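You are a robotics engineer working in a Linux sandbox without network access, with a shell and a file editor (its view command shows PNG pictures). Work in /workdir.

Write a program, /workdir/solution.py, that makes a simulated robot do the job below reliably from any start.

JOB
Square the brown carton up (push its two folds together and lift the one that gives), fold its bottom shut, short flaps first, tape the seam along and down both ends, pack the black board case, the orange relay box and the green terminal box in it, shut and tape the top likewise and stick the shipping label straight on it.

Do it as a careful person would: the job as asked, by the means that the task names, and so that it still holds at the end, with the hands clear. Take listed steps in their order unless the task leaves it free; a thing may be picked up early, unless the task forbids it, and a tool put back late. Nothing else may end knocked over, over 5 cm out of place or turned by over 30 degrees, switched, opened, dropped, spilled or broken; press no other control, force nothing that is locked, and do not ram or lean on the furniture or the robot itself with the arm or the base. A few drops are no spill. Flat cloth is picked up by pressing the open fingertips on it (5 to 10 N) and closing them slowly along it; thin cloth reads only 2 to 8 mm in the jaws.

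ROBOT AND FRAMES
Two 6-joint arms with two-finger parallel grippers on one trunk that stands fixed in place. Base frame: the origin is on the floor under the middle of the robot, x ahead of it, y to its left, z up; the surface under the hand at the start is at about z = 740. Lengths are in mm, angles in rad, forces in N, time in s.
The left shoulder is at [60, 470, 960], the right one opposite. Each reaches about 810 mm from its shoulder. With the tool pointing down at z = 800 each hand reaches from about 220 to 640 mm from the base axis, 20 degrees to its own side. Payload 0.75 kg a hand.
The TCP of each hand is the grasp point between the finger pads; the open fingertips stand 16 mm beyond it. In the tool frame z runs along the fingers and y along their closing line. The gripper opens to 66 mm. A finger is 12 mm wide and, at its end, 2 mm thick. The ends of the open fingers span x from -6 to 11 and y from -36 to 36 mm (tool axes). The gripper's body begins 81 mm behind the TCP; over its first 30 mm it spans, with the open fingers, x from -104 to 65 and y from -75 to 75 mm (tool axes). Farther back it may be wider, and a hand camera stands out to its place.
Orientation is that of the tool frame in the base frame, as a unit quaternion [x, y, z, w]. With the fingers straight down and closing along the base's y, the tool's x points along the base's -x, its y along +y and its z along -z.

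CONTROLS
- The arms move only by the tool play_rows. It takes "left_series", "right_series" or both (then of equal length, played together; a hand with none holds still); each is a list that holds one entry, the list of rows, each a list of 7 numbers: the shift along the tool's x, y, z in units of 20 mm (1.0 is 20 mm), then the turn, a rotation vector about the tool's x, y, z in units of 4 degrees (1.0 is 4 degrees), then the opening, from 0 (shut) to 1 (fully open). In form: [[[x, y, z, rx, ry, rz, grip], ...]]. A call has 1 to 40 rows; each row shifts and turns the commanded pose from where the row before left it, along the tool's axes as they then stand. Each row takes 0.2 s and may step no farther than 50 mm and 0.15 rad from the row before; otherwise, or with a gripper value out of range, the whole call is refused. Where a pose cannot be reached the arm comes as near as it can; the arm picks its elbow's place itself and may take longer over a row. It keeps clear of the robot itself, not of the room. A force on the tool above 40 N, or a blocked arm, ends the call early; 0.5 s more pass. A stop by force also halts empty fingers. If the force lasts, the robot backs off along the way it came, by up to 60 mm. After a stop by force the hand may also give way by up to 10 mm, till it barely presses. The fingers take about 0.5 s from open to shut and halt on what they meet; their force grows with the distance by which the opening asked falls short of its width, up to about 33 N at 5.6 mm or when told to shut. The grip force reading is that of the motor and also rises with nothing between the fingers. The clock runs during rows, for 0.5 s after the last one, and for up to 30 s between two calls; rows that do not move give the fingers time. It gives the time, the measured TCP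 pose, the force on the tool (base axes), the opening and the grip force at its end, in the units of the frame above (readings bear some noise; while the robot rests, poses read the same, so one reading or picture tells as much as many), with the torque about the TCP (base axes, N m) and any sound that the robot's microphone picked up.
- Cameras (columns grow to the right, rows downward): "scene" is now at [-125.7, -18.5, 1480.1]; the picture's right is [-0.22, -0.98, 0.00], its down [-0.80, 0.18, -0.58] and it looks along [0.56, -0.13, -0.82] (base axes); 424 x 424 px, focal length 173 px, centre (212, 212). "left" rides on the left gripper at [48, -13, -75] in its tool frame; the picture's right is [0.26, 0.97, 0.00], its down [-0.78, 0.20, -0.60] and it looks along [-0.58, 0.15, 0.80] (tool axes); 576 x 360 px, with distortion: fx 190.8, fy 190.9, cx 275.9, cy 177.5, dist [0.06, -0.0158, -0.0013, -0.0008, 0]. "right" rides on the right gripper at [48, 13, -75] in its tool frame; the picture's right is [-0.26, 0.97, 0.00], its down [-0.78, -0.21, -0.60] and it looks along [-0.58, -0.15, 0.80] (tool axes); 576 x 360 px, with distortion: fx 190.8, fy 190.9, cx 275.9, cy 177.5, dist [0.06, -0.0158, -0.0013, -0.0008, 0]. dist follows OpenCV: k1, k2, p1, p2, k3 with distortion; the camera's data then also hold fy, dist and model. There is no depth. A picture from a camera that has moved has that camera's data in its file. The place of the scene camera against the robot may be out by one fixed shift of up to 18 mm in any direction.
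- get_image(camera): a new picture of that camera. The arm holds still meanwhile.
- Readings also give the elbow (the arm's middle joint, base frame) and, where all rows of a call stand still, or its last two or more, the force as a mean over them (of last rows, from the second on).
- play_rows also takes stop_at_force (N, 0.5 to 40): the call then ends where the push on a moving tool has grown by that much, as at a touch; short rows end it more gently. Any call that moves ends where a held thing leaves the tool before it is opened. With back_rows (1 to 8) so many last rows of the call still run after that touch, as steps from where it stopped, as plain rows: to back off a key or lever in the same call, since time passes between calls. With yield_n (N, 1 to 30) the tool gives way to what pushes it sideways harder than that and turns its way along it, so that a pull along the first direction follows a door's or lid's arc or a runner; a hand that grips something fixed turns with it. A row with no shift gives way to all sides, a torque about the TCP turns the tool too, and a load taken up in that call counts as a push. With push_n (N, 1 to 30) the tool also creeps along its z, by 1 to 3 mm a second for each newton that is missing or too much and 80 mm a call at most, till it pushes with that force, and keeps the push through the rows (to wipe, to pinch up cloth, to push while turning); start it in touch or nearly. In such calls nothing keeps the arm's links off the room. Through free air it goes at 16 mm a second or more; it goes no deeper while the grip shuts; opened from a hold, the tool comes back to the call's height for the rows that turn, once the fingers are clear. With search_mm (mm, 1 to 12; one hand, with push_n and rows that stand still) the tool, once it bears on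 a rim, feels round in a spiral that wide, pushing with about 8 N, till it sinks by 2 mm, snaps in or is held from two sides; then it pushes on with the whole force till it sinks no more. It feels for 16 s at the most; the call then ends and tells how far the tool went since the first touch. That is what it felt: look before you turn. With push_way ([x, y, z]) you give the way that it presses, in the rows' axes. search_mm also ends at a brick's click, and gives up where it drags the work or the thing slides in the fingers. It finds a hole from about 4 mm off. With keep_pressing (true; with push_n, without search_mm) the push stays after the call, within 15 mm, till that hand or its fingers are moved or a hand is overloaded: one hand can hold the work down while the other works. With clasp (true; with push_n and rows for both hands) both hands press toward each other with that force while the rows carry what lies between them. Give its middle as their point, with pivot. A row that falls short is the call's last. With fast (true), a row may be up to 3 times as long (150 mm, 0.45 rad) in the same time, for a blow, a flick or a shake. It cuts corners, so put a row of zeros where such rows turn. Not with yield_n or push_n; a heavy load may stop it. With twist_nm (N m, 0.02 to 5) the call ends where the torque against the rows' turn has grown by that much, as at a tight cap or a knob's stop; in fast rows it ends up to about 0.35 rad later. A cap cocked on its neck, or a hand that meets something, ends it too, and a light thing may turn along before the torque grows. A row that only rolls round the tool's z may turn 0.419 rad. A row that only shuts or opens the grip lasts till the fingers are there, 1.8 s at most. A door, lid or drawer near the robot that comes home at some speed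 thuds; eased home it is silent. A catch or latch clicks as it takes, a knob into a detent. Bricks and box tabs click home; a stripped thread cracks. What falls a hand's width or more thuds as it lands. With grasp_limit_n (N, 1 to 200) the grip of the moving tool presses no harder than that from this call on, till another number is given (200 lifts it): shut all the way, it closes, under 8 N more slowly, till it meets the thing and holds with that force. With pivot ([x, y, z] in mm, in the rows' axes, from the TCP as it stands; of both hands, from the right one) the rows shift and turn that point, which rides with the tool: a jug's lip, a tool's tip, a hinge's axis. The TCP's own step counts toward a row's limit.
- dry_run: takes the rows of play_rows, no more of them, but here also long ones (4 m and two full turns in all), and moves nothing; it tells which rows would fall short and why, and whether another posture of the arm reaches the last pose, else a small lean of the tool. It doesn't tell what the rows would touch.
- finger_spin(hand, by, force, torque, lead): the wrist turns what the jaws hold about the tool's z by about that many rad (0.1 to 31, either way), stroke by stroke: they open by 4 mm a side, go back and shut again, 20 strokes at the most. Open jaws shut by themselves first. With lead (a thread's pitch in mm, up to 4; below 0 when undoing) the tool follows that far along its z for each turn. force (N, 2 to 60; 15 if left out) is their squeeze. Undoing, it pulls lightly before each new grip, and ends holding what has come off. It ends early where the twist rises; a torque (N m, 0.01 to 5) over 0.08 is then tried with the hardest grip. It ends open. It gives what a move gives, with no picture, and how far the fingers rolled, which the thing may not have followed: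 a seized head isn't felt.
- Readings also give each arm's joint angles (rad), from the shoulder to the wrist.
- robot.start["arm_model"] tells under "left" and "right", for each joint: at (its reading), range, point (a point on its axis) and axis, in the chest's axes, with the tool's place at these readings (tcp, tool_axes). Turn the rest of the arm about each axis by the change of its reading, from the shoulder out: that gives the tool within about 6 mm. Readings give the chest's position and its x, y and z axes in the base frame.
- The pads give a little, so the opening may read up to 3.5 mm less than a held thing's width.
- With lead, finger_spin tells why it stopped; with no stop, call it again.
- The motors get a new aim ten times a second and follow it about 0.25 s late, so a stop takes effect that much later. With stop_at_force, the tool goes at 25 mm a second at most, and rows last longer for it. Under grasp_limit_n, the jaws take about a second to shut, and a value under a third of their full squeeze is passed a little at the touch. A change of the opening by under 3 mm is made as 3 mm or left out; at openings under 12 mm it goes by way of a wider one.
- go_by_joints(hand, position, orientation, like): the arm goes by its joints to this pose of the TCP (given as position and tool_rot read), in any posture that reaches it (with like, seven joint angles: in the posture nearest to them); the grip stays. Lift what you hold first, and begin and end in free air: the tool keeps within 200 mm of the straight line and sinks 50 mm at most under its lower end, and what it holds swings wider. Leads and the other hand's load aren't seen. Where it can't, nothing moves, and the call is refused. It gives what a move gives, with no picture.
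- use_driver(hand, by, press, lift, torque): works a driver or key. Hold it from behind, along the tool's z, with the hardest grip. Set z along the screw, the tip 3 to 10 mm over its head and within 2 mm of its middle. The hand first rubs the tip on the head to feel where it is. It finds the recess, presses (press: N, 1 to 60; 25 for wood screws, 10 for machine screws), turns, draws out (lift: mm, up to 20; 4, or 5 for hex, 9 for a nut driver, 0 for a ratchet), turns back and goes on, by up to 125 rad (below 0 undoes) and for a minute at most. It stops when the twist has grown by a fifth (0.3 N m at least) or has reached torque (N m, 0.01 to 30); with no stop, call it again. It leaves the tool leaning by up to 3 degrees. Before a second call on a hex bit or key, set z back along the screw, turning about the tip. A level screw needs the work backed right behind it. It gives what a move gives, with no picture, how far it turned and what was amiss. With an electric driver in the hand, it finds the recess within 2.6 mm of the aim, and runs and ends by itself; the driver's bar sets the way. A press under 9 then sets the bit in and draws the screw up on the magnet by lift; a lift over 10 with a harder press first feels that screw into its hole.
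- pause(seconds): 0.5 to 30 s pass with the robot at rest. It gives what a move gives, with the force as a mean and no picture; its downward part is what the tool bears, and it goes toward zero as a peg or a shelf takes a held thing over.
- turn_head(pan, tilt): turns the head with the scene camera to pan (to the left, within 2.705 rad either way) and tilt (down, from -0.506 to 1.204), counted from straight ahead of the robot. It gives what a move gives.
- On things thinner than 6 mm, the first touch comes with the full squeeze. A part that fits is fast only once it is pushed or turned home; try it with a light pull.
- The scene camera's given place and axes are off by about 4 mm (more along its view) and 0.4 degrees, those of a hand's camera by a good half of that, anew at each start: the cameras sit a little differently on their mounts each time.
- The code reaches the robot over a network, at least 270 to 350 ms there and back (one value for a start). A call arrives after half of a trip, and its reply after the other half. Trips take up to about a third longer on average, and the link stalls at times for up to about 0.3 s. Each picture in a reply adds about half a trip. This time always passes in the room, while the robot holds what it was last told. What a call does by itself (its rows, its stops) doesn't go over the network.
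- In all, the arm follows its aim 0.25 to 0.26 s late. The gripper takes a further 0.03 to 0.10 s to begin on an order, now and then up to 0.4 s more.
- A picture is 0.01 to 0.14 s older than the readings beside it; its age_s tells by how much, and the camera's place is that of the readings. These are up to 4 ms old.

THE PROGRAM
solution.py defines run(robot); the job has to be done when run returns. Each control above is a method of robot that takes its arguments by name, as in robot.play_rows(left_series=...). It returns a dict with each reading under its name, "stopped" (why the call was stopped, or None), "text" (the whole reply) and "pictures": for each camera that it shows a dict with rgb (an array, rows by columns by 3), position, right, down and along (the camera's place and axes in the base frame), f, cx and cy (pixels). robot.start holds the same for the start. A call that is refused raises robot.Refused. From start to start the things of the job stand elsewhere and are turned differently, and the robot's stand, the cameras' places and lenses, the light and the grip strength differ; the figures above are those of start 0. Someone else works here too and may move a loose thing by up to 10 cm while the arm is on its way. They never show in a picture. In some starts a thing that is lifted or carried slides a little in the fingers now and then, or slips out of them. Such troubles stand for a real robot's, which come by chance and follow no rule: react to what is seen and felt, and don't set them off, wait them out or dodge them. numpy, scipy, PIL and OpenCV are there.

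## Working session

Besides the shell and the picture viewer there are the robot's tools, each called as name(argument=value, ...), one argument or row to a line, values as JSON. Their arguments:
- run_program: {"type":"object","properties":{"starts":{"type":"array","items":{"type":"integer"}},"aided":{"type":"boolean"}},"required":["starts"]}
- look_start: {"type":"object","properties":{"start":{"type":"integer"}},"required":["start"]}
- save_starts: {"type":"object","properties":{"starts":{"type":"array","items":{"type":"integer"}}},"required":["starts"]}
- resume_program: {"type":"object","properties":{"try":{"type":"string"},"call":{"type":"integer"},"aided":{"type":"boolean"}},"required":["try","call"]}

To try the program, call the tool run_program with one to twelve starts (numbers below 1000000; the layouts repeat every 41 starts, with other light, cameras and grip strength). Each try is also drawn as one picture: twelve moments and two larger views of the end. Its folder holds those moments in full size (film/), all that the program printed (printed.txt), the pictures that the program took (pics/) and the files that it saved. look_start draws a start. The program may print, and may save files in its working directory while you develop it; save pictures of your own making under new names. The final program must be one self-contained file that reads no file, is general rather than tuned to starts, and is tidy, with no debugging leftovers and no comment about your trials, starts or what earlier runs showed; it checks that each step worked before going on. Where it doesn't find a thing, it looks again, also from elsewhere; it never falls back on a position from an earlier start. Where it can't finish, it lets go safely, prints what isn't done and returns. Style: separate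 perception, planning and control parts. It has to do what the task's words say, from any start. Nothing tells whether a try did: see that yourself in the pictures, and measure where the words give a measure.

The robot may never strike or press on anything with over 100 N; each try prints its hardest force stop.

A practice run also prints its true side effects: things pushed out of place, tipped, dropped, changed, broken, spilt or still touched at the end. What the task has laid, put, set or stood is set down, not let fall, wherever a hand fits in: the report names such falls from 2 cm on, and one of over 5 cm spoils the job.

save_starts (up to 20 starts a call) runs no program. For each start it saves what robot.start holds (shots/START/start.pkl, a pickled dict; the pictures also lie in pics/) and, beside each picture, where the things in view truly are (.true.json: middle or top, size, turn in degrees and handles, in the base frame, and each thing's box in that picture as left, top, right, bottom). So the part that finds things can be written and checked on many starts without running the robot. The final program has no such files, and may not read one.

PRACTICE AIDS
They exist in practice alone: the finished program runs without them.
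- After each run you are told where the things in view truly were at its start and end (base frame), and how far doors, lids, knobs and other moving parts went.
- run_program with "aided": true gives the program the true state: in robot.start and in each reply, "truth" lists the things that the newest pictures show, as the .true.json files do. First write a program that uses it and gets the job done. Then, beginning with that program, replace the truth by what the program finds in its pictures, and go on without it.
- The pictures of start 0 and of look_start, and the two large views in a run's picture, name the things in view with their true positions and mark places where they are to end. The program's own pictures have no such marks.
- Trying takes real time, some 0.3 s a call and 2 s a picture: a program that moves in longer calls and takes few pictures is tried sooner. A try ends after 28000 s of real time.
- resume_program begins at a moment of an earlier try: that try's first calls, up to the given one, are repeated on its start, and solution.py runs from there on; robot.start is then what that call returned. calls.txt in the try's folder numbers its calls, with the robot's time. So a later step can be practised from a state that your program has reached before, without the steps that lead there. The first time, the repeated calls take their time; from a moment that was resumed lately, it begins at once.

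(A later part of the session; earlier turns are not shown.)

```bash
cd /workdir && ls . src exp v && wc -l src/* exp/*.py | tail -60 && cat mk && cat src/geo.py src/head.py src/carton.py
```

```text
.:
__pycache__
cal
exp
lg
lgg
mk
pics
runs
shots
solution.py
src
start0
v

exp:
cal.py
e1.py
e10.py
e11.py
e12.py
e13.py
e14.py
e15.py
e16.py
e17.py
e18.py
e19.py
e2.py
e20.py
e21.py
e22.py
e23.py
e24.py
e25.py
e26.py
e27.py
e28.py
e29.py
e3.py
e30.py
e31.py
e4.py
e5.py
e6.py
e7.py
e8.py
e9.py
gun.py
p1.py
pack.py
sq.py
turn.py

src:
ORDER
base0.py
carton.py
control.py
dev.py
geo.py
head.py
plan.py
replay.py
see.py
vision.py

v:
a.png
a1.py
a2.py
a3.py
a4.py
a5.py
audit.py
b.png
c2.py
c3.py
c4.py
c5.py
cal_016_start17.pkl
cal_016_start34.pkl
calls.py
cam.py
dry.py
fit0.py
fit1.py
kin_fit.py
lay.py
lib.py
mont.py
show.py
t10.py
t11.py
t12.py
t13.py
t14.py
t15.py
t4.py
t5.py
t6.py
t7.py
t8.py
t9.py
top.py
track.py
track2.py
track3.py
truth.py
zoom.py
     1 src/ORDER
    45 src/base0.py
    43 src/carton.py
   199 src/control.py
   121 src/dev.py
   155 src/geo.py
     2 src/head.py
   200 src/plan.py
    29 src/replay.py
    43 src/see.py
   140 src/vision.py
    23 exp/cal.py
    21 exp/e1.py
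     4 exp/e10.py
    11 exp/e11.py
     4 exp/e12.py
    17 exp/e13.py
    19 exp/e14.py
    19 exp/e15.py
    24 exp/e16.py
    16 exp/e17.py
    23 exp/e18.py
    27 exp/e19.py
    17 exp/e2.py
     9 exp/e20.py
     8 exp/e21.py
    51 exp/e22.py
    30 exp/e23.py
    44 exp/e24.py
    50 exp/e25.py
    38 exp/e26.py
    24 exp/e27.py
     7 exp/e28.py
    26 exp/e29.py
    24 exp/e3.py
    21 exp/e30.py
    16 exp/e31.py
    27 exp/e4.py
    31 exp/e5.py
    21 exp/e6.py
    18 exp/e7.py
    35 exp/e8.py
    32 exp/e9.py
    80 exp/gun.py
    21 exp/p1.py
    54 exp/pack.py
   133 exp/sq.py
    26 exp/turn.py
  2029 total
#!/bin/bash
# mk exp.py [run call]
cd /workdir; (for f in $(cat src/ORDER) replay dev; do cat src/$f.py; echo; echo; done; cat "$1"; echo; echo "_run=run"; if [ -n "$2" ]; then echo "def run(robot): _run(Replay(robot,'$2',$3))"; else echo "def run(robot): _run(Replay(robot))"; fi) > solution.py; python3 -m py_compile solution.py; date +%T
import numpy as np
import cv2
from scipy.spatial.transform import Rotation

# ---------------------------------------------------------------- geometry
X, Y, Z = np.eye(3)
HANDS = ("left", "right")


def vec(*v):
    return np.array(v, float)


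def unit(v):
    v = np.asarray(v, float)
    return v / np.linalg.norm(v)


def rot(axis, degrees):
    return Rotation.from_rotvec(unit(axis) * np.radians(degrees)).as_matrix()


def rotvec(R):
    return Rotation.from_matrix(R).as_rotvec()


def from_rotvec(v):
    return Rotation.from_rotvec(v).as_matrix()


def axes(z, x=None, y=None):
    """Right-handed axes with the given z, and x (or y) as near as can be to the one given."""
    z = unit(z)
    if x is not None:
        x = unit(x - z * (x @ z))
        y = np.cross(z, x)
    else:
        y = unit(y - z * (y @ z))
        x = np.cross(y, z)
    return np.column_stack([x, y, z])


class Pose:
    """A place and an orientation; a @ b chains two, a @ points carries points."""

    def __init__(self, p=(0, 0, 0), R=np.eye(3)):
        self.p, self.R = np.array(p, float), np.array(R, float)

    def __matmul__(self, other):
        if isinstance(other, Pose):
            return Pose(self.p + self.R @ other.p, self.R @ other.R)
        return np.asarray(other, float) @ self.R.T + self.p

    def inv(self):
        return Pose(-self.R.T @ self.p, self.R.T)

    def shifted(self, d):
        return Pose(self.p + d, self.R)

    def backed(self, mm):
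        return Pose(self.p - mm * self.R[:, 2], self.R)

    def turned(self, R, about):
        return Pose(about + R @ (self.p - about), R @ self.R)

    def toward(self, other, t):
        return Pose(self.p + t * (other.p - self.p), self.R @ from_rotvec(t * rotvec(self.R.T @ other.R)))

    def gap(self, other):
        """Distance (mm) and angle (degrees) to another pose."""
        return np.linalg.norm(other.p - self.p), np.degrees(np.linalg.norm(rotvec(self.R.T @ other.R)))


def wrap(degrees, period=360):
    return (degrees + period / 2) % period - period / 2


# ---------------------------------------------------------------- arm kinematics
SHOULDER = {"left": vec(60, 470, 960), "right": vec(60, -470, 960)}
SENSE = {"left": -1, "right": 1}
ELBOW_OFFSET, UPPER_ARM, FOREARM, HAND_LENGTH = 59.55, 300.0, 300.0, 199.7
JOINT_LOW = vec(-3.054, -1.815, 0.035, -3.054, -1.833, -3.054)
JOINT_HIGH = vec(3.054, 1.222, 3.107, 3.054, 2.199, 3.054)


def _rz(a):
    c, s = np.cos(a), np.sin(a)
    return np.array([[c, -s, 0], [s, c, 0], [0, 0, 1]])


def _ry(a):
    c, s = np.cos(a), np.sin(a)
    return np.array([[c, 0, s], [0, 1, 0], [-s, 0, c]])


def arm_chain(hand, q):
    """Elbow, wrist and tool pose at the six joint angles q."""
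    s = SENSE[hand]
    R = _rz(s * q[0]) @ _ry(q[1])
    elbow = SHOULDER[hand] + R @ vec(ELBOW_OFFSET, 0, UPPER_ARM)
    R = R @ _ry(q[2])
    wrist = elbow + FOREARM * R[:, 2]
    R = R @ _rz(s * q[3]) @ _ry(q[4]) @ _rz(s * q[5])
    return elbow, wrist, Pose(wrist + HAND_LENGTH * R[:, 2], R)


def tool_pose(hand, q):
    return arm_chain(hand, q)[2]


def joint_torques(hand, q, forces):
    """The torques (N m) that forces (last joint affected, point, vector) put on the joints."""
    s, shoulder = SENSE[hand], SHOULDER[hand]
    elbow, wrist, tool = arm_chain(hand, q)
    across, along = _rz(s * q[0])[:, 1], unit(wrist - elbow)
    pitch = from_rotvec(along * s * q[3]) @ across
    spins = np.array([s * Z, across, across, s * along, pitch, s * tool.R[:, 2]])
    points = np.array([shoulder, shoulder, elbow, wrist, wrist, wrist])
    return sum(1e-3 * (np.cross(at - points, force) * spins).sum(1) * (np.arange(6) <= last) for last, at, force in forces)


def weight_torques(hand, q):
    """The torques that the arm's own weight puts on its joints."""
    elbow, wrist, tool = arm_chain(hand, q)
    return joint_torques(hand, q, [(1, 0.33 * SHOULDER[hand] + 0.67 * elbow, -7.75 * Z),
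                                   (2, 0.38 * elbow + 0.62 * wrist, -7.16 * Z), (4, tool @ vec(-13, 0, -89), -8.44 * Z)])


def solve_arm(hand, pose, near=None):
    """Elbow-up joint angles for a tool pose, the wrist as near as can be to `near`; None if too far."""
    s = SENSE[hand]
    w = pose.p - HAND_LENGTH * pose.R[:, 2] - SHOULDER[hand]
    upper, bend = np.hypot(ELBOW_OFFSET, UPPER_ARM), np.arctan2(ELBOW_OFFSET, UPPER_ARM)
    c = (w @ w - upper ** 2 - FOREARM ** 2) / (2 * upper * FOREARM)
    if abs(c) > 1:
        return None
    knee = np.arccos(c)
    swing = np.arctan2(w[1], w[0])
    lift = np.arctan2(np.hypot(w[0], w[1]), w[2]) - np.arctan2(FOREARM * np.sin(knee), upper + FOREARM * c)
    M = (_rz(swing) @ _ry(lift + knee)).T @ pose.R
    a, b, g = np.arctan2(M[1, 2], M[0, 2]), np.arccos(np.clip(M[2, 2], -1, 1)), np.arctan2(M[2, 1], -M[2, 0])
    near = vec(0, 0, 0, 0, 1, 0) if near is None else near
    options = []
    for wrist in ((a, b, g), (a + np.pi, -b, g + np.pi)):
        q = vec(s * swing, lift - bend, knee + bend, s * wrist[0], wrist[1], s * wrist[2])
        q[[3, 5]] = near[[3, 5]] + wrap(q[[3, 5]] - near[[3, 5]], 2 * np.pi)
        options.append(q)
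    return min(options, key=lambda q: np.abs(q - near)[3:].sum())


def joint_room(q):
    """How far (rad) the nearest joint is from its end, or the elbow from being stretched."""
    if q is None:
        return -1.0
    return min((q - JOINT_LOW).min(), (JOINT_HIGH - q).min(), q[2] - 0.3)
import itertools
from scipy import ndimage
# ---------------------------------------------------------------- the carton
BENCH = 740.0                                  # height of the bench top
LENGTH, WIDTH, HEIGHT, BOARD, FLAP = 220.0, 150.0, 96.0, 3.2, 76.0
SUNK = 3.6                                     # a short flap's crease lies that much below a long flap's
FRONT, RIGHT, BACK, LEFT = range(4)
WALL_AXES = np.column_stack([-X, Z, Y])


class Carton:
    """The carton. Its pose lies in its middle: x to the right wall, y to the back wall, z to the upper flaps.

    angle is that of the front left corner. A flap's angle is 0 when open and 90 when shut."""

    def __init__(self, pose, angle=90.0, upper=(0, 0, 0, 0), lower=(0, 0, 0, 0)):
        self.pose, self.angle = pose, angle
        self.upper, self.lower = np.array(upper, float), np.array(lower, float)

    def at(self, pose):
        return Carton(pose, self.angle, self.upper, self.lower)

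    def wall(self, side):
        """The middle of a wall: x along its creases, y to its upper flap, z inward."""
        middle = WIDTH / 2 * rot(Z, self.angle)[:, 0] if side in (FRONT, BACK) else LENGTH / 2 * X
        heading = 180 * (side // 2) + self.angle * (side % 2)
        return self.pose @ Pose(middle if side in (RIGHT, BACK) else -middle, rot(Z, heading) @ WALL_AXES) @ Pose(-BOARD / 2 * Z)

    def flap(self, side, fold, end=1):
        """The middle of the crease of an upper flap (end 1) or a lower one (-1), with the wall's axes folded along."""
        return self.wall(side) @ Pose(end * (HEIGHT / 2 - SUNK * (side % 2)) * Y, rot(X, end * fold))

    def blocks(self):
        """The twelve panels: wall, upper flap and lower flap of each side."""
        blocks = []
        for side, span in enumerate((LENGTH, WIDTH) * 2):
            blocks.append((self.wall(side), vec(span / 2, HEIGHT / 2 - SUNK * (side % 2), BOARD / 2)))
            for end, folds in ((1, self.upper), (-1, self.lower)):
                blocks.append((self.flap(side, folds[side], end) @ Pose(end * FLAP / 2 * Y), vec(span / 2 - 3, FLAP / 2, BOARD / 2)))
        return blocks


def lying(x, y, yaw, angle=2.0):
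    """The carton on its front wall, whose middle is at x, y; its bottom flaps are the upper ones."""
    return Carton(Pose((x, y, BENCH + BOARD), rot(Z, yaw) @ rot(X, 90)) @ Pose(WIDTH / 2 * rot(Z, angle)[:, 0]), angle)
```

```bash
cd /workdir && cat src/control.py src/plan.py
```

```text
# ---------------------------------------------------------------- control
OPEN = 66.0                                    # the gripper's widest opening
SAG = np.radians(vec(0, 0.15, 0.125, 0.42, 0.1, 0))         # rad a joint gives per N m of the arm's weight
DRAG = np.radians(vec(0.09, 0.15, 0.35, 0.18, 0.2, 0.22))   # rad a joint trails its aim, by friction
LOAD_DRAG = np.radians(vec(0, 0.088, 0, 0, 0, 0))           # and that much more per N m
GIVE = np.radians(vec(0.75, 0.22, 0.14, 0.55, 0.3, 0))      # rad a joint gives per N m of a push
JOINT_PACE = vec(16, 16, 14, 9, 9, 8)                       # rows per rad
STRAIGHT = 0.2                                              # rad within which the wrist counts as straight


class Trouble(Exception):
    """A step did not work."""


class Arm:
    """One arm: where it truly is, and what must be commanded to bring it to a true pose."""

    def __init__(self, hand, reading):
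        self.hand = hand
        self.zero = np.zeros(6)        # true joint angles less the read ones
        self.mount = Pose()            # the hand camera's true pose in the frame given for it
        self.trim = np.zeros(6)        # learnt rest of the tracking error
        self.heading = np.zeros(6)     # the way each joint last went
        self.push = np.zeros(3)        # the force that the fingertips are to push with
        self.read(reading)
        self.opening = min(OPEN, self.gap)
        self.goal = self.q
        self.aim = Pose(self.pose_read.p + vec(1, 0, 7.5), axes(-Z, x=self.pose_read.R[:, 0]))

    def read(self, reading):
        self.q_read = np.delete(np.array(reading[self.hand + "_joint angles"], float), 2)
        self.pose_read = Pose(reading[self.hand + "_position"],
                              Rotation.from_quat(reading[self.hand + "_tool_rot"]).as_matrix())
        self.gap = reading[self.hand + "_finger_gap"]
        self.force = np.array(reading[self.hand + "_wrist_force"], float)

    def calibrate(self, zero, mount):
        self.goal = self.goal + zero - self.zero
        self.zero, self.mount = zero, mount

    @property
    def q(self):
        return self.q_read + self.zero

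    @property
    def pose(self):
        return tool_pose(self.hand, self.q)

    @property
    def target(self):
        return tool_pose(self.hand, self.goal)

    def command(self, q, push):
        """Take q as the next goal, pushing with that force there, and give the pose to command for it."""
        self.heading = np.clip(self.heading + (q - self.goal) / np.radians(0.15), -1, 1)
        self.goal, self.push = q, push
        torques = weight_torques(self.hand, q)
        lead = (DRAG + LOAD_DRAG * np.abs(torques)) * self.heading - SAG * torques - self.trim
        lead += GIVE * joint_torques(self.hand, q, [(5, self.target @ (12 * Z), push)])
        return tool_pose(self.hand, q - self.zero + lead)

    def learn(self):
        """Take the present miss into the trim, so that the next command makes it good."""
        miss = self.q - self.goal
        large = np.abs(miss) > np.radians(0.07)
        self.trim = np.clip(self.trim + miss * large, -0.06, 0.06)
        self.heading = np.where(large, -np.sign(miss), self.heading)

    def resume(self):
        """After a stop the robot aims where it stands."""
        self.aim, self.goal = self.pose_read, self.q
        self.heading, self.push = np.zeros(6), np.zeros(3)


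class Rig:
    """The robot: both arms and the cameras."""

    def __init__(self, robot):
        self.robot = robot
        self.arms = {hand: Arm(hand, robot.start) for hand in HANDS}
        self.left, self.right = self.arms["left"], self.arms["right"]

    def call(self, name, **arguments):
        reply = getattr(self.robot, name)(**arguments)
        if "left_position" in reply:
            for arm in self.arms.values():
                arm.read(reply)
        return reply

    def play(self, paths, rest=0, ease=True, **options):
        """Run equally long lists of (joint angles, opening, push), a row each. Gives False if stopped on the way."""
        aims = {hand: [(self.arms[hand].command(q, push), opening) for q, opening, push in path]
                for hand, path in paths.items()}
        rows = {hand: [] for hand in paths}
        steps = list(zip(*aims.values()))
        for step in steps:
            gaps = [self.arms[hand].aim.gap(pose) for hand, (pose, _) in zip(aims, step)]
            size = max(max(mm / 48, degrees / 8.2) for mm, degrees in gaps)
            shares = [1 / left for left in range(int(size) + 1, 0, -1)]
            if ease and step is steps[-1] and size > 0.03:
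                shares[-1:] = [0.55, 0.67, 1]
            for hand, (pose, opening) in zip(aims, step):
                arm = self.arms[hand]
                for share in shares:
                    via = arm.aim.toward(pose, share)
                    shift = arm.aim.inv() @ via
                    rows[hand].append(np.r_[shift.p / 20, rotvec(shift.R) / np.radians(4), opening / OPEN].tolist())
                    arm.aim, arm.opening = via, opening
        for hand in rows:
            rows[hand] += [[0.0] * 6 + [self.arms[hand].opening / OPEN]] * rest
        for first in range(0, len(rows[hand]), 40):
            reply = self.call("play_rows", **{hand + "_series": [rows[hand][first:first + 40]] for hand in rows},
                              **options)
            if reply["stopped"] or "short by" in reply["text"]:
                for hand in rows:
                    self.arms[hand].resume()
                return False
        return True

    def move(self, left=None, right=None, pace=20, turn=5, rest=0, **options):
        """Go in straight lines through waypoints, at most pace mm and turn degrees a row.

        A waypoint is a pose, an opening, a force to push with, or a tuple of these; what it leaves out stays."""
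        ways = {hand: way if isinstance(way, list) else [way]
                for hand, way in zip(HANDS, (left, right)) if way is not None}
        now = {hand: (self.arms[hand].goal, self.arms[hand].opening, self.arms[hand].push) for hand in ways}
        paths = {hand: [] for hand in ways}
        for i in range(max(map(len, ways.values()))):
            ends, size = {}, 0
            for hand, way in ways.items():
                q, opening, push = now[hand]
                start = pose = tool_pose(hand, q)
                point = way[min(i, len(way) - 1)]
                for item in point if isinstance(point, tuple) else (point,):
                    if isinstance(item, Pose):
                        pose = item
                    elif np.ndim(item):
                        push = item
                    else:
                        opening = float(np.clip(item, 0, OPEN))
                mm, degrees = start.gap(pose)
                size = max(size, mm / pace, degrees / turn, np.linalg.norm(push - now[hand][2]) / 3)
                ends[hand] = (start, pose, opening, push)
            count = int(size - 1e-3) + 1
            for hand, (start, pose, opening, push) in ends.items():
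                q, _, before = now[hand]
                for share in np.arange(1, count + 1) / count:
                    q = solve_arm(hand, start.toward(pose, share), q)
                    if joint_room(q) < 0:
                        raise Trouble("the %s arm cannot reach %s" % (hand, pose.p.round()))
                    paths[hand].append((q, opening, before + share * (push - before)))
                now[hand] = paths[hand][-1]
        return self.play(paths, rest, **options)

    def swing(self, left=None, right=None, rest=0):
        """Go by the joints through lists of joint angles."""
        paths = {}
        for hand, way in zip(HANDS, (left, right)):
            if way is not None:
                arm, paths[hand] = self.arms[hand], []
                for a, b in zip([arm.goal] + way, way):
                    count = int(np.abs((b - a) * JOINT_PACE).max()) + 1
                    paths[hand] += [(a + (b - a) * k / count, arm.opening, np.zeros(3)) for k in range(1, count + 1)]
        length = max(map(len, paths.values()))
        return self.play({hand: path + path[-1:] * (length - len(path)) for hand, path in paths.items()}, rest)

    def cross(self, hand, way):
        """Go by the joints through a list of joint angles; past a straight wrist, which rows cannot pass, by go_by_joints."""
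        arm, ahead = self.arms[hand], []
        for a, b in zip([arm.goal] + way, way):
            bends = vec(a[4], b[4]) - arm.zero[4]
            if bends.max() > -STRAIGHT and bends.min() < STRAIGHT:
                enter, leave = np.sort(np.clip((vec(-STRAIGHT, STRAIGHT) - bends[0]) / (bends[1] - bends[0] + 1e-9), 0, 1))
                ahead += [a + enter * (b - a)] * int(enter > 0)
                if ahead and not self.swing(**{hand: ahead}):
                    return False
                q = a + leave * (b - a)
                arm.aim = arm.command(q, np.zeros(3))
                self.call("go_by_joints", hand=hand, position=arm.aim.p.tolist(), like=np.insert(q - arm.zero, 2, 0).tolist(),
                          orientation=Rotation.from_matrix(arm.aim.R).as_quat().tolist())
                ahead = [b] * int(leave < 1)
            else:
                ahead.append(b)
        return not ahead or self.swing(**{hand: ahead})

    def settle(self, *hands, within=1.5):
        """Make good what the soft joints fall short of the goal; only in free air."""
        for _ in range(3):
            gaps = {hand: self.arms[hand].pose.gap(self.arms[hand].target) for hand in hands}
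            off = [self.arms[hand] for hand, (mm, degrees) in gaps.items() if mm > within or degrees > within / 2]
            if not off:
                break
            for arm in off:
                arm.learn()
            self.play({arm.hand: [(arm.goal, arm.opening, arm.push)] for arm in off})

    def look(self, camera):
        picture = self.call("get_image", camera=camera)["pictures"][camera]
        return View(picture, self.arms.get(camera))
# ---------------------------------------------------------------- planning: room for the arms
def block(low, high):
    low, high = np.array(low, float), np.array(high, float)
    return Pose((low + high) / 2), (high - low) / 2


def _grid(*ranges):
    return np.array(list(itertools.product(*(np.linspace(*r) for r in ranges))))


BENCH_BLOCK = block((200, -1500, 600), (1100, 600, BENCH))
PLATE_BLOCK = block((-200, -640, 770), (180, 640, 835))
FINGER_POINTS = np.vstack([_grid((-back, fore, 2), (0, thick, 2), (z, z, 1)) for z, back, fore, thick in
                           ((16, 4, 8, 2), (-4, 11, 15, 8), (-24, 18, 22, 14), (-45, 25, 30, 20), (-68, 25, 28, 24))])
PALM_POINTS = np.vstack([_grid((-20, 20, 2), (-75, 75, 7), (-81, -105, 2)), _grid((45, 68, 2), (-28, 28, 3), (-72, -95, 2)),
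                         _grid((-104, -40, 3), (-25, 25, 2), (-90, -150, 3)), _grid((-32, 32, 2), (-32, 32, 2), (-130, -220, 4))])
CAMERA = {hand: Pose((48, 13 * s, -75), axes(vec(-0.58, -0.15 * s, 0.8), x=vec(-0.26 * s, 0.97, 0)))
          for hand, s in SENSE.items()}


def hand_points(opening, fingers=True):
    """Points on the hand's skin, in the tool frame."""
    finger = FINGER_POINTS + opening / 2 * Y
    return np.vstack([PALM_POINTS, finger, finger * vec(1, -1, 1)]) if fingers else PALM_POINTS


def arm_points(hand, q, skin):
    """Points on the hand, given in the tool frame, and along the forearm; and the girth of each."""
    elbow, wrist, tool = arm_chain(hand, q)
    forearm = elbow + np.linspace(0, 1, 7)[:, None] * (wrist - elbow)
    return np.vstack([tool @ skin, forearm]), np.r_[np.zeros(len(skin)), np.full(7, 38.0)]


def distances(points, blocks):
    """How far each point is from each block; below zero inside it."""
    R, p, half = (np.array(part) for part in zip(*((pose.R, pose.p, half) for pose, half in blocks)))
    beyond = np.abs((points[None] - p[:, None]) @ R) - half[:, None]
    return np.linalg.norm(np.maximum(beyond, 0), axis=2) + np.minimum(beyond.max(2), 0)


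def arm_blocks(hand, q):
    """Blocks that hold a whole arm."""
    elbow, wrist, tool = arm_chain(hand, q)
    blocks = [(tool @ pose, half) for pose, half in (block((-25, -58, -81), (30, 58, 16)), block((-20, -75, -105), (68, 75, -72)),
                                                     block((-104, -32, -225), (32, 32, -90)))]
    for a, b in ((SHOULDER[hand], elbow), (elbow, wrist)):
        blocks.append((Pose((a + b) / 2, axes(b - a, x=vec(0.6, 0.7, 0.1))), vec(38, 38, np.linalg.norm(b - a) / 2 + 20)))
    return blocks


def clearances(hand, q, skin, blocks):
    points, girth = arm_points(hand, q, skin)
    return (distances(points, blocks) - girth).min(1)


def clearance(hand, q, skin, blocks):
    return clearances(hand, q, skin, blocks).min()


def find_route(hand, start, end, skin, blocks, margin=25.0):
    """Joint angles to go through from start to end, clear of the blocks; nearer only close to either end."""
    if OLD_ROUTE(): near = [min(margin, clearance(hand, q, skin, blocks) - 3) for q in (start, end)]
    else: near = [clearances(hand, q, skin, blocks) - 3 for q in (start, end)]
    ends = [tool_pose(hand, q).p for q in (start, end)]

    def clear(a, b):
        count = int(np.abs((b - a) * JOINT_PACE).max() * 1.5) + 2
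        for t in np.random.default_rng(0).permutation(np.linspace(0, 1, count)):
            q = a + t * (b - a)
            place = tool_pose(hand, q).p
            need = np.minimum(margin, np.minimum(*(least + 0.1 * np.linalg.norm(place - p) for least, p in zip(near, ends))))
            if (clearances(hand, q, skin, blocks) < need).any():
                return False
        return True

    if clear(start, end):
        return [end]
    random = np.random.default_rng(1)

    def nearby(q):
        for _ in range(30):
            pose = tool_pose(hand, q + random.normal(size=6) * random.uniform(0, 0.3)).backed(random.uniform(0, 100))
            via = solve_arm(hand, pose.shifted(random.uniform(0, 200) * Z), q)
            if joint_room(via) > 0.1:
                return via
        return q

    cost = lambda way: sum(np.linalg.norm((b - a) * JOINT_PACE) for a, b in zip([start] + way, way))
    ways = [[nearby(start + random.uniform() * (end - start)), end] for _ in range(80)]
    ways += [[nearby(start), nearby(end), end] for _ in range(300)]
    for way in sorted(ways, key=cost):
        if all(clear(a, b) for a, b in zip([start] + way, way)):
            return way
    raise Trouble("no clear way for the %s arm" % hand)


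def usable(q, room=0.1):
    return joint_room(q) > room and q[4] > room + 0.05


def posture(hand, pose):
    """The joint angles for a pose with the wrist bent the usual way, or None."""
    q = solve_arm(hand, pose)
    if q is not None and q[4] < 0:
        q[3:] = wrap(q[3] + np.pi, 2 * np.pi), -q[4], wrap(q[5] + np.pi, 2 * np.pi)
    return q


def finger_blocks(tool, opening=OPEN):
    return [(tool @ Pose((2, side * (opening / 2 + 12), -36)), vec(22, 12, 52)) for side in (-1, 1)]


def in_sight(hand, tool, points, opening=OPEN):
    """Which points a hand's camera sees past its own fingers."""
    camera = tool @ CAMERA[hand]
    c = camera.inv() @ points
    framed = (np.abs(c[:, 0]) < 1.2 * c[:, 2]) & (np.abs(c[:, 1]) < 0.8 * c[:, 2])
    return framed & ~rays_hit(finger_blocks(tool, opening), camera.p, points, 1)


def calibration_postures(hand, start, blank, obstacles, count=8):
    """Postures from which the flat carton tells most about the joints' zeros and the camera's mount."""
    rim = blank @ np.array([(s, v, 5) for s in np.linspace(-110, 260, 7) for v in (-124, 124)]
                           + [(s, v, 5) for s in (-110, 260) for v in (-80, -27, 27, 80)])
    across = np.array([blank.R[:, 1]] * 14 + [blank.R[:, 0]] * 8)
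    random, options = np.random.default_rng(2), []
    for _ in range(6000):
        eye = blank @ vec(75, 0, 0) + random.uniform((-220, -300, 170), (150, 420, 380))
        sight = blank @ vec(75, 0, 0) + random.normal(size=3) * vec(50, 50, 0) - eye
        tool = Pose(eye, axes(sight, x=random.normal(size=3))) @ CAMERA[hand].inv()
        q = posture(hand, tool)
        if not usable(q, 0.25) or abs(q[3]) > 2 or abs(q[5]) > 2.5:
            continue
        seen = in_sight(hand, tool, rim)
        if seen.sum() < 13 or clearance(hand, q, hand_points(OPEN), obstacles) < 50:
            continue

        def bearings(x):
            c = (tool_pose(hand, q + x[:6] * ZERO_SPREAD) @ CAMERA[hand] @ small_pose(x[6:] * MOUNT_SPREAD)).inv() @ (
                rim[seen] + np.array([0 * across[seen], across[seen]]))
            return 190 * c[..., :2] / c[..., 2:]

        at, beside = bearings(np.zeros(12))
        normal = (beside - at) / np.linalg.norm(beside - at, axis=1)[:, None]
        slopes = np.column_stack([((bearings(1e-3 * e)[0] - at) * normal).sum(1) for e in np.eye(12)]) / 1e-3
        options.append((q, slopes.T @ slopes))
        if len(options) == 150:
            break
    if len(options) < count:
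        raise Trouble("the %s hand cannot look at the carton" % hand)
    information, chosen = np.eye(12), []
    for _ in range(count):
        q, gain = options.pop(int(np.argmax([np.linalg.slogdet(information + gain)[1] for _, gain in options])))
        information = information + gain
        chosen.append(q)
    tour = [start]
    while chosen:
        tour.append(chosen.pop(int(np.argmin([np.abs((q - tour[-1]) * JOINT_PACE).max() for q in chosen]))))
    return tour[1:]


def follow(hand, poses, first=None):
    """Joint angles along a list of poses, for each way of holding the wrist, and the room (rad) that each leaves."""
    fine = [poses[0]] + [a.toward(b, share) for a, b in zip(poses, poses[1:])
                         for count in [int(max(a.gap(b)[0] / 40, a.gap(b)[1] / 8)) + 1]
                         for share in np.arange(1, count + 1) / count]
    options = []
    for near in [first] if first is not None else (vec(0, 0, 0, 0, 1, 0), vec(0, 0, 0, np.pi, -1, np.pi)):
        path = [solve_arm(hand, fine[0], near)]
        if path[0] is not None and first is None:
            if path[0][4] * near[4] < 0:
                path[0][3:] = path[0][3] + np.pi, -path[0][4], path[0][5] + np.pi
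            path[0][[3, 5]] = wrap(path[0][[3, 5]], 2 * np.pi)
        for pose in fine[1:]:
            if path[-1] is not None:
                path.append(solve_arm(hand, pose, path[-1]))
        room = min(map(joint_room, path))
        if room > 0:
            room = min(room, min(abs(q[4]) for q in path) - 0.1)
        options.append((room, path))
    return max(options, key=lambda option: option[0])


def viewpoint(hand, start, points, eye, blocks, opening=OPEN, skin=None):
    """A posture, clear of the blocks, whose camera shows the points from near that eye; None if there is none."""
    random, best = np.random.default_rng(3), (np.inf, None)
    skin = hand_points(opening) if skin is None else skin
    for spread in np.linspace(0, 110, 1500):
        offset = random.normal(size=3) * spread
        sight = unit(points.mean(0) - eye - offset) + random.normal(size=3) * 0.25
        tool = Pose(eye + offset, axes(sight, x=random.normal(size=3))) @ CAMERA[hand].inv()
        q = posture(hand, tool)
        if not usable(q, 0.15):
            continue
        cost = np.linalg.norm(offset) + 2 * np.abs((q - start) * JOINT_PACE).max()
        if cost < best[0]:
            cost += 400 * (1 - in_sight(hand, tool, points, opening).mean())
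            if cost < best[0] and clearance(hand, q, skin, blocks) > 30:
                best = (cost, q)
    return best[1]
```

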